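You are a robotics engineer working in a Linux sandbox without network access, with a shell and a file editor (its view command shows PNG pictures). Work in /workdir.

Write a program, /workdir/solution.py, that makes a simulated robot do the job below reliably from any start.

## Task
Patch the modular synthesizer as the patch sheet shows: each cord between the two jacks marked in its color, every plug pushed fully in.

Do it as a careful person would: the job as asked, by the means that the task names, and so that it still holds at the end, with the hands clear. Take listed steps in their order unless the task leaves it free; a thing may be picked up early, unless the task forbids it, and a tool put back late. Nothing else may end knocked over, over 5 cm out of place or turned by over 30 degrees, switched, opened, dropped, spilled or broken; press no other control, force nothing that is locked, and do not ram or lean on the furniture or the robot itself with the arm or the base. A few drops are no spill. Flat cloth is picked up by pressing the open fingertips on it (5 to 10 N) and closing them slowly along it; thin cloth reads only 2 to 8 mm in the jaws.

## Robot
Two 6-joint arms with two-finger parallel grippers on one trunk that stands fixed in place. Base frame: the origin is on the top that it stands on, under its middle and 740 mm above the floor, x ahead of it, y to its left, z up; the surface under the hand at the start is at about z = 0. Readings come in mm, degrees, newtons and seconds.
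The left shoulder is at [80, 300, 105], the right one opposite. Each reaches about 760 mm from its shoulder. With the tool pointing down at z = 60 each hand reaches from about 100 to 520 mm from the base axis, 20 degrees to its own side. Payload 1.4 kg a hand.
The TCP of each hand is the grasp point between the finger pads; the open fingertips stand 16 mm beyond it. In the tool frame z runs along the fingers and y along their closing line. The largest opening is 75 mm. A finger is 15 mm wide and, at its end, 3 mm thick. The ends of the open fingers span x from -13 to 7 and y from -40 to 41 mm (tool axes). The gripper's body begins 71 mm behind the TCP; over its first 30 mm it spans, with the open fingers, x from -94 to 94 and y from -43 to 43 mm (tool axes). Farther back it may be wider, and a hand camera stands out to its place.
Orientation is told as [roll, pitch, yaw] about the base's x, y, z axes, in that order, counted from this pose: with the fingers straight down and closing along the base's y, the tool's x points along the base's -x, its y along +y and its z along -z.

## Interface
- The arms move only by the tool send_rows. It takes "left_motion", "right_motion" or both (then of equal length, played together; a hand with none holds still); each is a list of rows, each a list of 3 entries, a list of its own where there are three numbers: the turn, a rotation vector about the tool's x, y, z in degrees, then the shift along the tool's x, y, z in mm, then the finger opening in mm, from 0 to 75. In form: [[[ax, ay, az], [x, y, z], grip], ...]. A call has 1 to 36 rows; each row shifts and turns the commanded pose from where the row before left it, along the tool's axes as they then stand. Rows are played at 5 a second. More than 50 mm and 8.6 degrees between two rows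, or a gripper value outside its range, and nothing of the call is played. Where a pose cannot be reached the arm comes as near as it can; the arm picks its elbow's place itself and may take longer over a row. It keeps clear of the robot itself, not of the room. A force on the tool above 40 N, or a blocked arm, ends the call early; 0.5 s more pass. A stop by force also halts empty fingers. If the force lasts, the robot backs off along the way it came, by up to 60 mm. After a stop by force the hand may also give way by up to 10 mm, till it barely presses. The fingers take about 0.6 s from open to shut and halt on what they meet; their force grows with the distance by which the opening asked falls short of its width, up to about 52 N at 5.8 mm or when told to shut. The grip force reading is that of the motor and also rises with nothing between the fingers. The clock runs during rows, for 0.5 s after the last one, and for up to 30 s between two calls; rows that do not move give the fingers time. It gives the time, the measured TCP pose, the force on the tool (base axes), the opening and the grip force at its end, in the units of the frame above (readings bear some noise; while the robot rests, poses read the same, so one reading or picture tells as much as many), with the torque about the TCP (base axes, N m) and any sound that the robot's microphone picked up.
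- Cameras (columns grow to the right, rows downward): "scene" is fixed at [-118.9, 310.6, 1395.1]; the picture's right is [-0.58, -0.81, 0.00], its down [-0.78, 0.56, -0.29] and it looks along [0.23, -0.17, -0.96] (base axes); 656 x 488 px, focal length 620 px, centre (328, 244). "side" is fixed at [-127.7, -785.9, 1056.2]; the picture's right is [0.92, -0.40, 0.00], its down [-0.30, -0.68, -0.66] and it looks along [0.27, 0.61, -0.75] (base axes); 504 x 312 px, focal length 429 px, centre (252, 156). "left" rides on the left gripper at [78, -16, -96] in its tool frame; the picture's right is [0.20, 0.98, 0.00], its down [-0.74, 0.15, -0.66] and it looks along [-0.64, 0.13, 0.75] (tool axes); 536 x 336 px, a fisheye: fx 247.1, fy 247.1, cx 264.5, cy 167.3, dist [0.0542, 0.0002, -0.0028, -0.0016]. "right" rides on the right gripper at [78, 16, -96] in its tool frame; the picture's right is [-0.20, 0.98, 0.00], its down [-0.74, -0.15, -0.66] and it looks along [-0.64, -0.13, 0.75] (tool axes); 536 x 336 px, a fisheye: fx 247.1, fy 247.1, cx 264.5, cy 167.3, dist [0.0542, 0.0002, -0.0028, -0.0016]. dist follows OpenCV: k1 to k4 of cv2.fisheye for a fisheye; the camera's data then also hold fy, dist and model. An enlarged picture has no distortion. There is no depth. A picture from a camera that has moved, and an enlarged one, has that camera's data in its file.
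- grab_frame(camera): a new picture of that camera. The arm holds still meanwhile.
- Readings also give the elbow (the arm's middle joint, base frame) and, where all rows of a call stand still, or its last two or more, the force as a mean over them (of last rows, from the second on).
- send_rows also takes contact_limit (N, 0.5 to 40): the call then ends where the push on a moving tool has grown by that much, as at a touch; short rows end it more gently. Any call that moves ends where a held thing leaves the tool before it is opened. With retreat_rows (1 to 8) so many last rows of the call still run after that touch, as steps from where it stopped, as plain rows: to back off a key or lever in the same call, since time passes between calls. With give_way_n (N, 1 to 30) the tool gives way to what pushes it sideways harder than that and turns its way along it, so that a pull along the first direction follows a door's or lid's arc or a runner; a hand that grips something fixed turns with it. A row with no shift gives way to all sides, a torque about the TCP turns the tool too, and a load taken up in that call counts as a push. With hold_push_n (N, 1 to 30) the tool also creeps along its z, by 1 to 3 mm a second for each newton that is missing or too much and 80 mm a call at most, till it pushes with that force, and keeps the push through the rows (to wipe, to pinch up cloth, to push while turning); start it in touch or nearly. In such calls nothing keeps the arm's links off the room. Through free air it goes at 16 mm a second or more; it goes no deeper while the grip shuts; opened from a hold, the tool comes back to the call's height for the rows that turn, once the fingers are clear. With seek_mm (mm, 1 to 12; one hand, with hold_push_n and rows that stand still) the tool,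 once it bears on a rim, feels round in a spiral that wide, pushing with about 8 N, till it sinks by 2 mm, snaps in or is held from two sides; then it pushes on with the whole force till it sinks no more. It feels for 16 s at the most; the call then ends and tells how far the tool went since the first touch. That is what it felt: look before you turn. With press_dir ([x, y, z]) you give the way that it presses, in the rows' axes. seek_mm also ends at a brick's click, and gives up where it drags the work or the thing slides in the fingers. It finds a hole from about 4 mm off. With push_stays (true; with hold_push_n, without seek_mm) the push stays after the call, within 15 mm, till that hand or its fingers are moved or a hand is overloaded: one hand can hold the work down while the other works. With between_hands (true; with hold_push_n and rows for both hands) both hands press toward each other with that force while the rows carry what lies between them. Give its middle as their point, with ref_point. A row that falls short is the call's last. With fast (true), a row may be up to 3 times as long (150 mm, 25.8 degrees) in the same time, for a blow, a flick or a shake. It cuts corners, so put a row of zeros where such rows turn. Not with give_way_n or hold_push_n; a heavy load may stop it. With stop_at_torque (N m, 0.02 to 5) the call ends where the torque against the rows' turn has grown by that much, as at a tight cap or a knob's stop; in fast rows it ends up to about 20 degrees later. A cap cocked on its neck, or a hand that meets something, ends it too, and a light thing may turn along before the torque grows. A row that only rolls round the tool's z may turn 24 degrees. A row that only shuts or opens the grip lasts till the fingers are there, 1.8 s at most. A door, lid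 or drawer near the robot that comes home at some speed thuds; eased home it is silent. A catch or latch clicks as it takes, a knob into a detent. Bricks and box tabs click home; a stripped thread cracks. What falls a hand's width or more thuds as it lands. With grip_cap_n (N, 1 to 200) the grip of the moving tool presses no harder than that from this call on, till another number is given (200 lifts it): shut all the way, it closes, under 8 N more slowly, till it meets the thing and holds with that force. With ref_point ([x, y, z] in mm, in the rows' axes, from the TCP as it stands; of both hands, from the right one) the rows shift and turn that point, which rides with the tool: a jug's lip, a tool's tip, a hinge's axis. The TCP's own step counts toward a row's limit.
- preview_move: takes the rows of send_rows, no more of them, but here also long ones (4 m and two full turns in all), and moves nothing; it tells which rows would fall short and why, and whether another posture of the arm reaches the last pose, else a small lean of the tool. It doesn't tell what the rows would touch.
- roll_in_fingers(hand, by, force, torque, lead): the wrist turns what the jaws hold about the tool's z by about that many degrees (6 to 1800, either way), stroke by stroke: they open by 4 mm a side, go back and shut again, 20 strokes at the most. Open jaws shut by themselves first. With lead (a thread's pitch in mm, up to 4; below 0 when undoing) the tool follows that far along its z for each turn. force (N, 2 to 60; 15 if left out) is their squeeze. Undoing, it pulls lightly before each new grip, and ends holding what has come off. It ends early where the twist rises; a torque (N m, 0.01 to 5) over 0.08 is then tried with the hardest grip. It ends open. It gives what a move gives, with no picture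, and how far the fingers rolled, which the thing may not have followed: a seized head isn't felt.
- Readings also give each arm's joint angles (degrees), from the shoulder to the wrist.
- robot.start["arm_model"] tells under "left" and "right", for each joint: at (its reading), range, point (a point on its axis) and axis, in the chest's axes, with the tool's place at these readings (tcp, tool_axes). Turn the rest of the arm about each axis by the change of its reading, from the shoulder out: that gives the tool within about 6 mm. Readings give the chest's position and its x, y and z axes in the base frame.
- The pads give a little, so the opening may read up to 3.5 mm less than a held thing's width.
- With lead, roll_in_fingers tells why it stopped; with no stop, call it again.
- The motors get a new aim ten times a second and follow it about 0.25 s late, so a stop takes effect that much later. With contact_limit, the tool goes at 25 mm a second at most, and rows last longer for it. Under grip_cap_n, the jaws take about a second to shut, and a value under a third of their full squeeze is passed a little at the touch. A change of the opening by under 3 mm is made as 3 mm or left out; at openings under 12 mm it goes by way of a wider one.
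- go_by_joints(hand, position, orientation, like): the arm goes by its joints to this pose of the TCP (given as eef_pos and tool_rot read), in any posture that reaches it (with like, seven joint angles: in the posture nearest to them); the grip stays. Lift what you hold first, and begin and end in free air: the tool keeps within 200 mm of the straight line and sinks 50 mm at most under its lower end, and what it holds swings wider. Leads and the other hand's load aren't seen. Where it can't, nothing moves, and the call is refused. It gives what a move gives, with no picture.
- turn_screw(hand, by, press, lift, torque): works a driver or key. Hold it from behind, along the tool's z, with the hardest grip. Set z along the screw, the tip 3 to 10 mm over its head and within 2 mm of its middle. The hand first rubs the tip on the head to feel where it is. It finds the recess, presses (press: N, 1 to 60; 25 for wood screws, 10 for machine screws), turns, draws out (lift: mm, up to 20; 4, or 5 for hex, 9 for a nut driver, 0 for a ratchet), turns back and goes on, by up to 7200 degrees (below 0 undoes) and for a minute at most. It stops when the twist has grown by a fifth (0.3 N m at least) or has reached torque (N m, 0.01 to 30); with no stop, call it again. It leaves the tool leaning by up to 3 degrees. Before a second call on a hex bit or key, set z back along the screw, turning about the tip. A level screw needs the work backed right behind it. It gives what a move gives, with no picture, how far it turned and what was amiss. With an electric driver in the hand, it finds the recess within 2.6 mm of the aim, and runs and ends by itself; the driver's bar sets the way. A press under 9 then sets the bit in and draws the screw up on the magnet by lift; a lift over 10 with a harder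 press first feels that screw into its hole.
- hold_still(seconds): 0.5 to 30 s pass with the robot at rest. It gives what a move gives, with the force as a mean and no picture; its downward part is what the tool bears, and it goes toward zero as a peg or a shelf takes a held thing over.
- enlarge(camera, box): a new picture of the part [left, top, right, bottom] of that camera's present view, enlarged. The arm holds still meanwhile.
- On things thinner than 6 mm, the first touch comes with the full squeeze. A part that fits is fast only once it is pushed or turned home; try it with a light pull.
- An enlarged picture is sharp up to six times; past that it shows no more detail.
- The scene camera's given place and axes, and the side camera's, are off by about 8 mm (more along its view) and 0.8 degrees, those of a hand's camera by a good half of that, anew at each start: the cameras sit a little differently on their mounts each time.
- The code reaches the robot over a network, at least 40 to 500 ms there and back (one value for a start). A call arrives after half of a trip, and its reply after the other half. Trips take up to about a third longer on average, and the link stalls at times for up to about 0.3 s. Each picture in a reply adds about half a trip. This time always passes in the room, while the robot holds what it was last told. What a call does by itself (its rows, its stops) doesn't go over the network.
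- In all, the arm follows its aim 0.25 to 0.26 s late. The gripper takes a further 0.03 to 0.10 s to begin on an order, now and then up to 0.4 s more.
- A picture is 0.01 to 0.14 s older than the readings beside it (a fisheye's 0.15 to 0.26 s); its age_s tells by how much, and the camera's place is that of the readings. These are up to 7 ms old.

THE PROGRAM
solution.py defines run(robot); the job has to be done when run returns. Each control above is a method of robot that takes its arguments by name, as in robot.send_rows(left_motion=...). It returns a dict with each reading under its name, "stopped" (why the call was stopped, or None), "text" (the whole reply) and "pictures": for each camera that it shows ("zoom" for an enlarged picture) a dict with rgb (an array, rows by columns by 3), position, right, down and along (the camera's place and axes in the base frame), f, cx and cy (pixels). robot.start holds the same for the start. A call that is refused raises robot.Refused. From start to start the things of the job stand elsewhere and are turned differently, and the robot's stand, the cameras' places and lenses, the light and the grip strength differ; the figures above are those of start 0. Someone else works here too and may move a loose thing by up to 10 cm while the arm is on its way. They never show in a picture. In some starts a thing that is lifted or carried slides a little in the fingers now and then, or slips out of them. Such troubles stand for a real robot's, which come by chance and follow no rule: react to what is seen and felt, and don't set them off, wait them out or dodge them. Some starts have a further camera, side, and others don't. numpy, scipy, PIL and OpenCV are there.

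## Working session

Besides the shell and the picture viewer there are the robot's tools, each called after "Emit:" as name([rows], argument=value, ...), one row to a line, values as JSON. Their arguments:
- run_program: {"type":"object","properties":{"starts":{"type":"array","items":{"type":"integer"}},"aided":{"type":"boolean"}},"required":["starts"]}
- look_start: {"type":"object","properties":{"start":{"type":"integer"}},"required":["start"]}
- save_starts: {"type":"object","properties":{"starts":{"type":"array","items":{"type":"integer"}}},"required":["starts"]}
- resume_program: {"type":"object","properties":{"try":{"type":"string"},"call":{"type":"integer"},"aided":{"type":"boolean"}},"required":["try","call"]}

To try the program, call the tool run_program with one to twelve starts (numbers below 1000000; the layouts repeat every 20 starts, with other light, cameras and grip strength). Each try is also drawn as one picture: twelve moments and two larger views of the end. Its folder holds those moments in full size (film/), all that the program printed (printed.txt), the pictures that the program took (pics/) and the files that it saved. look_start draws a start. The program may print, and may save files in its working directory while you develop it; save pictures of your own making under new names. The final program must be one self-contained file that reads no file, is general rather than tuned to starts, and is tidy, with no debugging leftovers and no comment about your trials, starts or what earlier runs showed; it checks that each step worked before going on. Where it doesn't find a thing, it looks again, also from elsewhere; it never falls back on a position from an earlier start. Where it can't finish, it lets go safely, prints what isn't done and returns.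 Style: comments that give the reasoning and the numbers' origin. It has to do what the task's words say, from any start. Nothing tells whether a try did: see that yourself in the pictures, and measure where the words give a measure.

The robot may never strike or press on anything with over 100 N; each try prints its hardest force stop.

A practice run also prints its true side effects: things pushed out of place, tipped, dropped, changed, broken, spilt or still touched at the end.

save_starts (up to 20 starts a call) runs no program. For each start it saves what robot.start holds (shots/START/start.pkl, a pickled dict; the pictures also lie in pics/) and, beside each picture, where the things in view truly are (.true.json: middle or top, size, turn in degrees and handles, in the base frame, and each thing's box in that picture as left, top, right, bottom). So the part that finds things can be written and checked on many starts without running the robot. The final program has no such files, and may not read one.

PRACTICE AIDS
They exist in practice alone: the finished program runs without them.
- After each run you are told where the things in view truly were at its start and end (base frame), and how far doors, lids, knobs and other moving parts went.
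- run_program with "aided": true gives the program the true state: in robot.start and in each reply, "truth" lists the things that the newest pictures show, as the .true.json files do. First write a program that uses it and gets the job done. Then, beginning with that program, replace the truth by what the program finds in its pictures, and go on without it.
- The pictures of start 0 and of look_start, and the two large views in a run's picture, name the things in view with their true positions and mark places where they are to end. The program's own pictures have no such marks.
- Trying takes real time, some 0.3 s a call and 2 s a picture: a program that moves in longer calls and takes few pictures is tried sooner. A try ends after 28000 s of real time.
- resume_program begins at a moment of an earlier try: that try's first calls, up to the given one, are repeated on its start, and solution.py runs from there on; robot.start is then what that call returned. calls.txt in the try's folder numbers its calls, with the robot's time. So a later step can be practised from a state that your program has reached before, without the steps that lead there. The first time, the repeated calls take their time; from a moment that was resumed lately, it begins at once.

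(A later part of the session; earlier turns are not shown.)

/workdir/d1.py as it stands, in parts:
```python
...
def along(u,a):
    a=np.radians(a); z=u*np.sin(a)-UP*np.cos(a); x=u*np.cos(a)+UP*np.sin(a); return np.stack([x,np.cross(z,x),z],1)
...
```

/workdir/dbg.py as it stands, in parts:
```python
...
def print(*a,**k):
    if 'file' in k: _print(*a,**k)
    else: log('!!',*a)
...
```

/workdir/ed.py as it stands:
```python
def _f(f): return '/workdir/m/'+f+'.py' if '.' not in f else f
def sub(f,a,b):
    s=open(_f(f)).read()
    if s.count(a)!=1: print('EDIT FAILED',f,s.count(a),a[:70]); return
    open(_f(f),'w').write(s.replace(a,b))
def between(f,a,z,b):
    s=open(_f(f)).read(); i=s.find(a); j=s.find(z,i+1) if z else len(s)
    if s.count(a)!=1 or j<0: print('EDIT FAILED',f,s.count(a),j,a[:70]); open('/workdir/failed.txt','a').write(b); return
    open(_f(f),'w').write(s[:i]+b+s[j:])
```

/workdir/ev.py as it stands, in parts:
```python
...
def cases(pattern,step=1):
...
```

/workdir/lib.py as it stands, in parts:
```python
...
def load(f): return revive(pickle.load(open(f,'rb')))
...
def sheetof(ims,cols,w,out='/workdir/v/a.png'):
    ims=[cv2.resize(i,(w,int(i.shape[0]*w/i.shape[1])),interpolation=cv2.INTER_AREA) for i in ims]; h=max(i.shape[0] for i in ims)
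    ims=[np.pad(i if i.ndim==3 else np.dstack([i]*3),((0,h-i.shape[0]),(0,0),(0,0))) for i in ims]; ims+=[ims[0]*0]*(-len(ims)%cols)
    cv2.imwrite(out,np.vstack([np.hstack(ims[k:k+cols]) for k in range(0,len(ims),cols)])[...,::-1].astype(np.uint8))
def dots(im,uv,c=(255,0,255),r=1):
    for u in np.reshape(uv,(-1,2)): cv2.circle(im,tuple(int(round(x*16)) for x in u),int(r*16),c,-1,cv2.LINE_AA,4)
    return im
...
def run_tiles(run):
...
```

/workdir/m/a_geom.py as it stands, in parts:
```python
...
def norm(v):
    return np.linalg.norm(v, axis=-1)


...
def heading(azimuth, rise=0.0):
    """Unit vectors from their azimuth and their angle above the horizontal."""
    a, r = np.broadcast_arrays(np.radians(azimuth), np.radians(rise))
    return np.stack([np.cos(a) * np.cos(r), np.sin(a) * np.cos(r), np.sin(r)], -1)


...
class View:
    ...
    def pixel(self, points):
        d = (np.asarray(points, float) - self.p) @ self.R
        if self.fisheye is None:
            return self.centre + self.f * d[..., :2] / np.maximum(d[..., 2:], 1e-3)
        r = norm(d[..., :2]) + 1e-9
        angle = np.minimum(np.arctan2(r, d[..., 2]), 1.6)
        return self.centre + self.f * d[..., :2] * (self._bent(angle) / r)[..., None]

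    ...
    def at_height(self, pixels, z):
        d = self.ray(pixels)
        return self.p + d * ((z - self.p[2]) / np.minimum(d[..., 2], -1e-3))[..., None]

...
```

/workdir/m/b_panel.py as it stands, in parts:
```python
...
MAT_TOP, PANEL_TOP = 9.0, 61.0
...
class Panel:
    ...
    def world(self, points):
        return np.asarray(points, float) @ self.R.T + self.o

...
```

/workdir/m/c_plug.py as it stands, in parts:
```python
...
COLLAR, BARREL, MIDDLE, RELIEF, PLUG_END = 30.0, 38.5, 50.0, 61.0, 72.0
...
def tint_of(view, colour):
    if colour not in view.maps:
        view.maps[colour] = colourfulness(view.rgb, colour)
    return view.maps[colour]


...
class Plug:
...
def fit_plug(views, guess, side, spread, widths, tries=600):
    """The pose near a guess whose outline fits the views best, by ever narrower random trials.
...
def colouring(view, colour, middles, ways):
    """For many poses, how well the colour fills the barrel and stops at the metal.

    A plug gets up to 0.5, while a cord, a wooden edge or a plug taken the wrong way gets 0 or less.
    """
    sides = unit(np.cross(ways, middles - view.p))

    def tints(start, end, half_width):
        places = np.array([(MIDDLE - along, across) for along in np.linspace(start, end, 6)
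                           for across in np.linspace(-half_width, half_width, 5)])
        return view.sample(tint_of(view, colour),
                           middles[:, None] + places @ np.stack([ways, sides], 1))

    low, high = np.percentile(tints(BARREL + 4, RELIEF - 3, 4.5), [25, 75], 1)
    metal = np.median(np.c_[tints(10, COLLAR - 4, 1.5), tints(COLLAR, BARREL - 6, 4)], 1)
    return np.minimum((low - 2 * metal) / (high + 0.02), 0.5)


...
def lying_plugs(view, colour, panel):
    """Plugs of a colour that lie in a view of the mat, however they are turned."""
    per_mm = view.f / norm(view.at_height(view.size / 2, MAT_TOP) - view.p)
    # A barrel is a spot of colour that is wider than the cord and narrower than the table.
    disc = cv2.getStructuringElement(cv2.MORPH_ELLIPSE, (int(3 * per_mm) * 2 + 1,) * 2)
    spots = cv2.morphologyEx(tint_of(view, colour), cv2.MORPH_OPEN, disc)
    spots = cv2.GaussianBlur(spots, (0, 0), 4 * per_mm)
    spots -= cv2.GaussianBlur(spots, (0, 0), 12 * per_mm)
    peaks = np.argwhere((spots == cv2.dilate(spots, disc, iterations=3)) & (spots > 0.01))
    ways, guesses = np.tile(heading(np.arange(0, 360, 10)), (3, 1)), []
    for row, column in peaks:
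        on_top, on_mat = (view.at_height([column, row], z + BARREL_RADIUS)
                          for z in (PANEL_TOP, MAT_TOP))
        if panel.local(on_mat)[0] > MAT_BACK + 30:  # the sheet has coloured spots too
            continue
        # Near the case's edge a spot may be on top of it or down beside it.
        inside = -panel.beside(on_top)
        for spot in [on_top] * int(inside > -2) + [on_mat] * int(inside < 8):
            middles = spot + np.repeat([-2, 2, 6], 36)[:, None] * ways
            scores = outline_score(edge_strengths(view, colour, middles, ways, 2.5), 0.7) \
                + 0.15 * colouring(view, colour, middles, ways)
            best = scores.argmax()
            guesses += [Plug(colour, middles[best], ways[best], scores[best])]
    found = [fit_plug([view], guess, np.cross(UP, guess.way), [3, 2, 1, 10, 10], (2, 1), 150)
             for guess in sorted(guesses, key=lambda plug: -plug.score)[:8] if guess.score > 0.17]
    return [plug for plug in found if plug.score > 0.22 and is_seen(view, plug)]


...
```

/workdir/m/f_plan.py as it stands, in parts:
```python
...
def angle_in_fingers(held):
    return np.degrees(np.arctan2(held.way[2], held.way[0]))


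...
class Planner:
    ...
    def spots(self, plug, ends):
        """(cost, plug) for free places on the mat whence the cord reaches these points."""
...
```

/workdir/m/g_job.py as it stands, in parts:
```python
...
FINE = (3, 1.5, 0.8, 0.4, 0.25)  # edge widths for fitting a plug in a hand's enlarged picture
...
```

View /workdir/v/a.png

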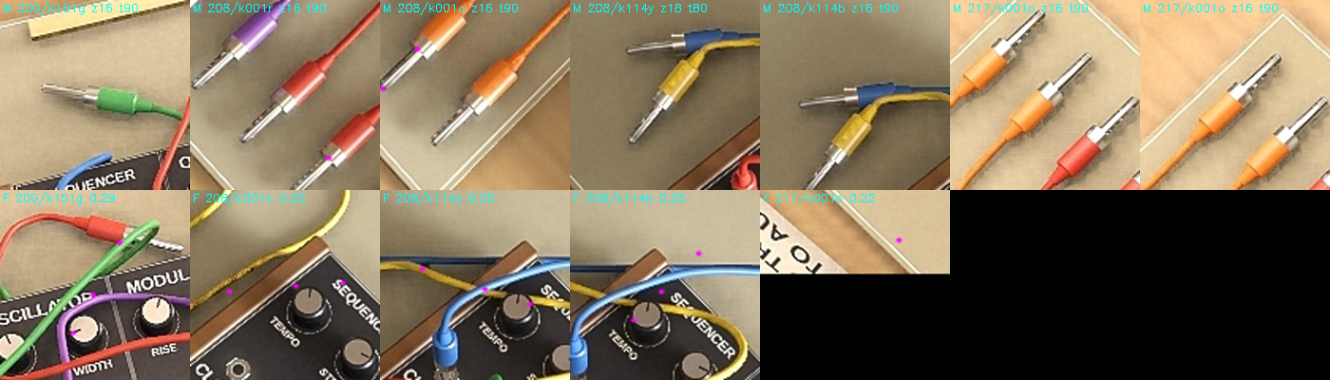

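```bash
cd /workdir; cat > t4.py <<'E'
from ev import *
ims=[]
for pat,k,c in (('019_start217',1,'orange'),('019_start208',1,'orange'),('019_start208',1,'red'),('019_start208',114,'yellow')):
    f,d,T=next(x for x in cases(pat) if 'k%03d'%k in x[0])
    col,q,t=[x for x in T if x[0]==c and x[2]['tilt']>30][0]
    v=max(d['views'],key=lambda v:-norm(v.pixel(q)-v.size/2))
    u=v.pixel(q).astype(int); cr=lambda im:cv2.resize(cv2.getRectSubPix(im,(120,120),tuple(map(float,u))),(300,300),interpolation=cv2.INTER_NEAREST)
    per_mm = v.f / norm(v.at_height(v.size / 2, MAT_TOP) - v.p); print(per_mm)
    disc = cv2.getStructuringElement(cv2.MORPH_ELLIPSE, (int(3 * per_mm) * 2 + 1,) * 2)
    sp = cv2.morphologyEx(tint_of(v, c), cv2.MORPH_OPEN, disc)
    ims+=[cr(v.rgb),cr((tint_of(v,c)*400).clip(0,255).astype(np.float32)),cr((sp*400).clip(0,255).astype(np.float32))]
sheetof(ims,6,220)
E
python3 t4.py
```

```text
1.017204444004013
1.006790921523561
1.006790921523561
0.9965330901047748
```

View /workdir/v/a.png

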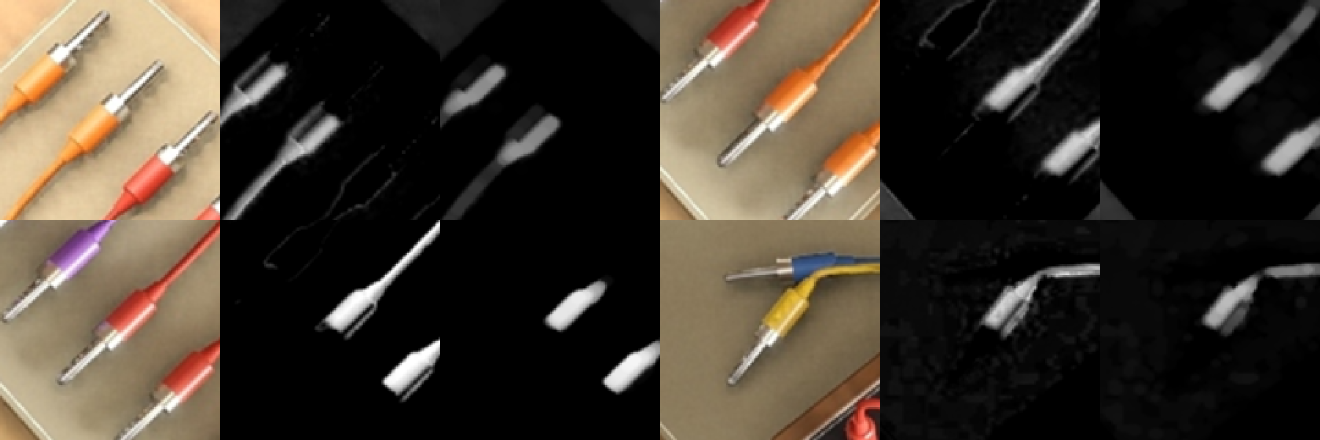

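```bash
cd /workdir; cat > e1.py <<'E'
from ed import *
sub('c_plug',"""    low, high = np.percentile(tints(BARREL + 4, RELIEF - 3, 4.5), [25, 75], 1)
""","""    # A highlight may blank a third of the barrel's width.
    low, high = np.percentile(tints(BARREL + 4, RELIEF - 3, 5), [40, 85], 1)
""")
sub('c_plug',"""    ways, guesses = np.tile(heading(np.arange(0, 360, 10)), (3, 1)), []
    for row, column in peaks:
""","""    along, across, azimuth = np.mgrid[-2:7:4, -3:4:3, 0:360:10].reshape(3, -1)
    ways, guesses = heading(azimuth), []
    shifts = along[:, None] * ways + across[:, None] * heading(azimuth + 90)
    for row, column in sorted(peaks, key=lambda peak: -spots[tuple(peak)])[:25]:
""")
sub('c_plug',"middles = spot + np.repeat([-2, 2, 6], 36)[:, None] * ways","middles = spot + shifts")
sub('c_plug',"+ 0.15 * colouring(view, colour, middles, ways)","+ 0.1 * colouring(view, colour, middles, ways).clip(-1)")
sub('c_plug',"[:8] if guess.score > 0.17]","[:6] if guess.score > 0.15]")
E
python3 e1.py; python3 ev.py '019_*'
```

```text
72 surveys 173 plugs; missed 2 false 2 score pct [0.24, 0.27, 0.3, 0.32] err [ 1.8  3.8 22.1] 122s
```

View /workdir/v/a.png

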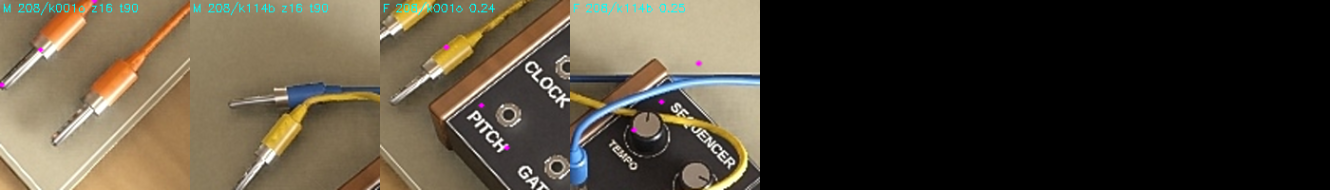

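```bash
cd /workdir; cat > e1.py <<'E'
from ed import *
sub('c_plug',"""    metal = np.median(""","""    low = np.minimum(low, np.percentile(tints(RELIEF + 3, PLUG_END - 1, 3), 65, 1) + 0.1 * high)
    metal = np.median(""")
sub('c_plug',"how well the colour fills the barrel and stops at the metal","how well the colour fills barrel and relief and stops at the metal")
E
python3 e1.py; python3 ev.py '019_*'
cat > t5.py <<'E'
# held fits: exhaustive look at the score over the angle
from lib import *
SW=np.array([0,1.,0])
for run in sorted(glob.glob('runs/019_start2*')):
    out=[]
    for f in sorted(glob.glob(run+'/k*_held.pkl')):
        d=load(f)
        if len(d['views'])<2: continue
        g=d['guess']
        r=[fit_plug(d['views'],Plug(g.colour,np.array([-6,0,12.]),heading(0,a)),SW,[5,1.0,3,0.7,8],FINE) for a in (68,45,15)]
        out.append('%s%s:'%(f[-12:-9],g.colour[0])+' '.join('%.0f,%.0f,%.0f/%.0f'%(p.middle[0],p.middle[2],angle_in_fingers(p),100*p.score) for p in r)+' c%.1f'%colouring(d['views'][1],g.colour,r[0].middle[None],r[0].way[None])[0])
    print(run[-3:],' | '.join(out[:7]))
E
python3 t5.py
```

```text
72 surveys 173 plugs; missed 4 false 3 score pct [0.24, 0.27, 0.3, 0.32] err [ 1.8  3.8 22.1] 115s
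200 011p:-11,2,87/15 -11,5,37/13 -14,12,19/16 c0.1 | 027p:-7,17,63/22 -6,16,63/22 -5,15,36/13 c0.5 | 039p:-8,12,65/19 -8,13,64/20 -6,13,34/13 c0.5 | 046g:-13,6,90/11 -11,2,39/10 -9,6,8/12 c0.1 | 052r:-6,9,67/24 -6,10,66/24 -5,11,36/19 c0.5 | 059r:-3,10,66/20 -3,10,66/20 -0,11,24/17 c0.5 | 077g:-9,-1,85/15 -9,2,36/14 -4,9,-12/23 c0.1
202 005y:-4,14,70/23 -4,14,70/24 -5,17,35/17 c0.5 | 018y:-10,17,59/25 -10,17,59/25 -4,10,32/16 c0.5 | 025p:-8,18,64/24 -7,17,64/24 -3,14,24/12 c0.5 | 032p:-9,11,63/19 -9,12,62/20 -6,11,31/14 c0.5 | 039g:-8,9,73/22 -9,9,72/22 -8,12,29/15 c0.5 | 041g:-7,8,73/25 -7,9,73/25 -7,13,24/12 c0.5
205 009y:-7,17,73/22 -7,17,73/22 -4,14,29/12 c0.5 | 016y:-7,11,75/21 -8,12,75/21 -4,11,18/12 c0.5 | 023p:-8,15,66/22 -8,15,66/22 -4,13,27/13 c0.5 | 030p:-9,13,69/18 -9,13,69/18 -8,16,33/13 c0.5 | 037r:-10,14,79/22 -4,10,30/17 -5,10,29/17 c0.5 | 043r:-8,13,70/24 -8,13,70/24 -5,12,28/18 c0.5 | 045r:-7,12,70/26 -8,12,70/26 -5,13,32/19 c0.5
208 015y:-9,19,67/22 -8,18,68/22 -6,18,33/15 c0.5 | 032y:-9,13,68/16 -9,14,67/17 -7,13,27/11 c0.5 | 038g:-13,3,73/11 -10,1,37/13 -7,10,-9/21 c0.1 | 039g:-10,13,73/17 -7,10,43/13 -5,10,30/13 c0.5 | 069p:-9,13,92/14 -9,12,44/8 -4,11,14/6 c0.5 | 075r:-5,9,69/24 -5,10,69/24 -2,14,17/15 c0.5 | 081r:-8,15,64/23 -8,15,64/23 -4,11,35/18 c0.5
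211 005y:-7,15,69/22 -7,15,69/22 -2,13,28/14 c0.5 | 007y:-7,15,68/22 -7,15,68/22 -2,12,27/14 c0.5 | 029p:-8,15,75/20 -5,11,40/10 -6,14,37/10 c0.5 | 036p:-11,11,68/19 -8,10,41/12 -6,11,20/12 c0.5 | 046g:-9,13,69/19 -9,13,69/19 -5,12,26/11 c0.5 | 048g:-8,13,69/20 -9,14,69/20 -5,13,27/10 c0.5
213 
215 
217 017y:-7,15,64/23 -7,15,64/23 -4,14,24/12 c0.5 | 038y:-6,20,63/25 -5,17,64/24 -4,18,33/15 c0.5 | 045p:-6,13,70/22 -6,13,70/22 -3,13,25/10 c0.5 | 052p:-7,5,41/20 -6,5,27/27 -6,6,26/26 c0.4 | 053p:-10,7,65/18 -14,14,62/19 -7,15,6/7 c0.1 | 059p:-7,15,69/17 -7,15,69/17 -5,17,26/9 c0.4 | 065p:-10,13,66/17 -10,13,66/18 -5,11,24/7 c0.0
```

```bash
cd /workdir; cat > e1.py <<'E'
from ed import *
sub('c_plug',"""    low = np.minimum(low, np.percentile(tints(RELIEF + 3, PLUG_END - 1, 3), 65, 1) + 0.1 * high)
""","")
sub('c_plug',"how well the colour fills barrel and relief and stops at the metal","how well the colour fills the barrel and stops at the metal")
E
python3 e1.py
cat > t4.py <<'E'
from lib import *
ims=[]
for run in ('019_start205','019_start211'):
    pan=load('runs/%s/k001_survey.pkl'%run)['panel']
    fs=sorted(glob.glob('runs/%s/pics/*left.png'%run),key=lambda f:int(f.split('/')[-1].split('_')[0]))
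    p0,_=run_tiles(run)
    d=load('runs/%s/k002_fit.pkl'%run)
    for v in d['views']:
        im=v.rgb.copy()
        for (y,z,c) in ((191,1,(255,0,255)),(191,-52,(255,0,255)),(180,0,(0,255,255))):
            dots(im,v.pixel(pan.world(np.linspace([-31,y,z],[139,y,z],60))),c,1.3)
        dots(im,v.pixel(pan.world(np.linspace([-31,191,-52],[-31,191,1],20))),(0,255,0),1.3)
        dots(im,v.pixel(pan.world(np.linspace([-31,150,1],[-31,191,1],20))),(0,255,0),1.3)
        ims.append(im)
sheetof(ims,4,350)
E
python3 t4.py
```

```text
(no output)
```

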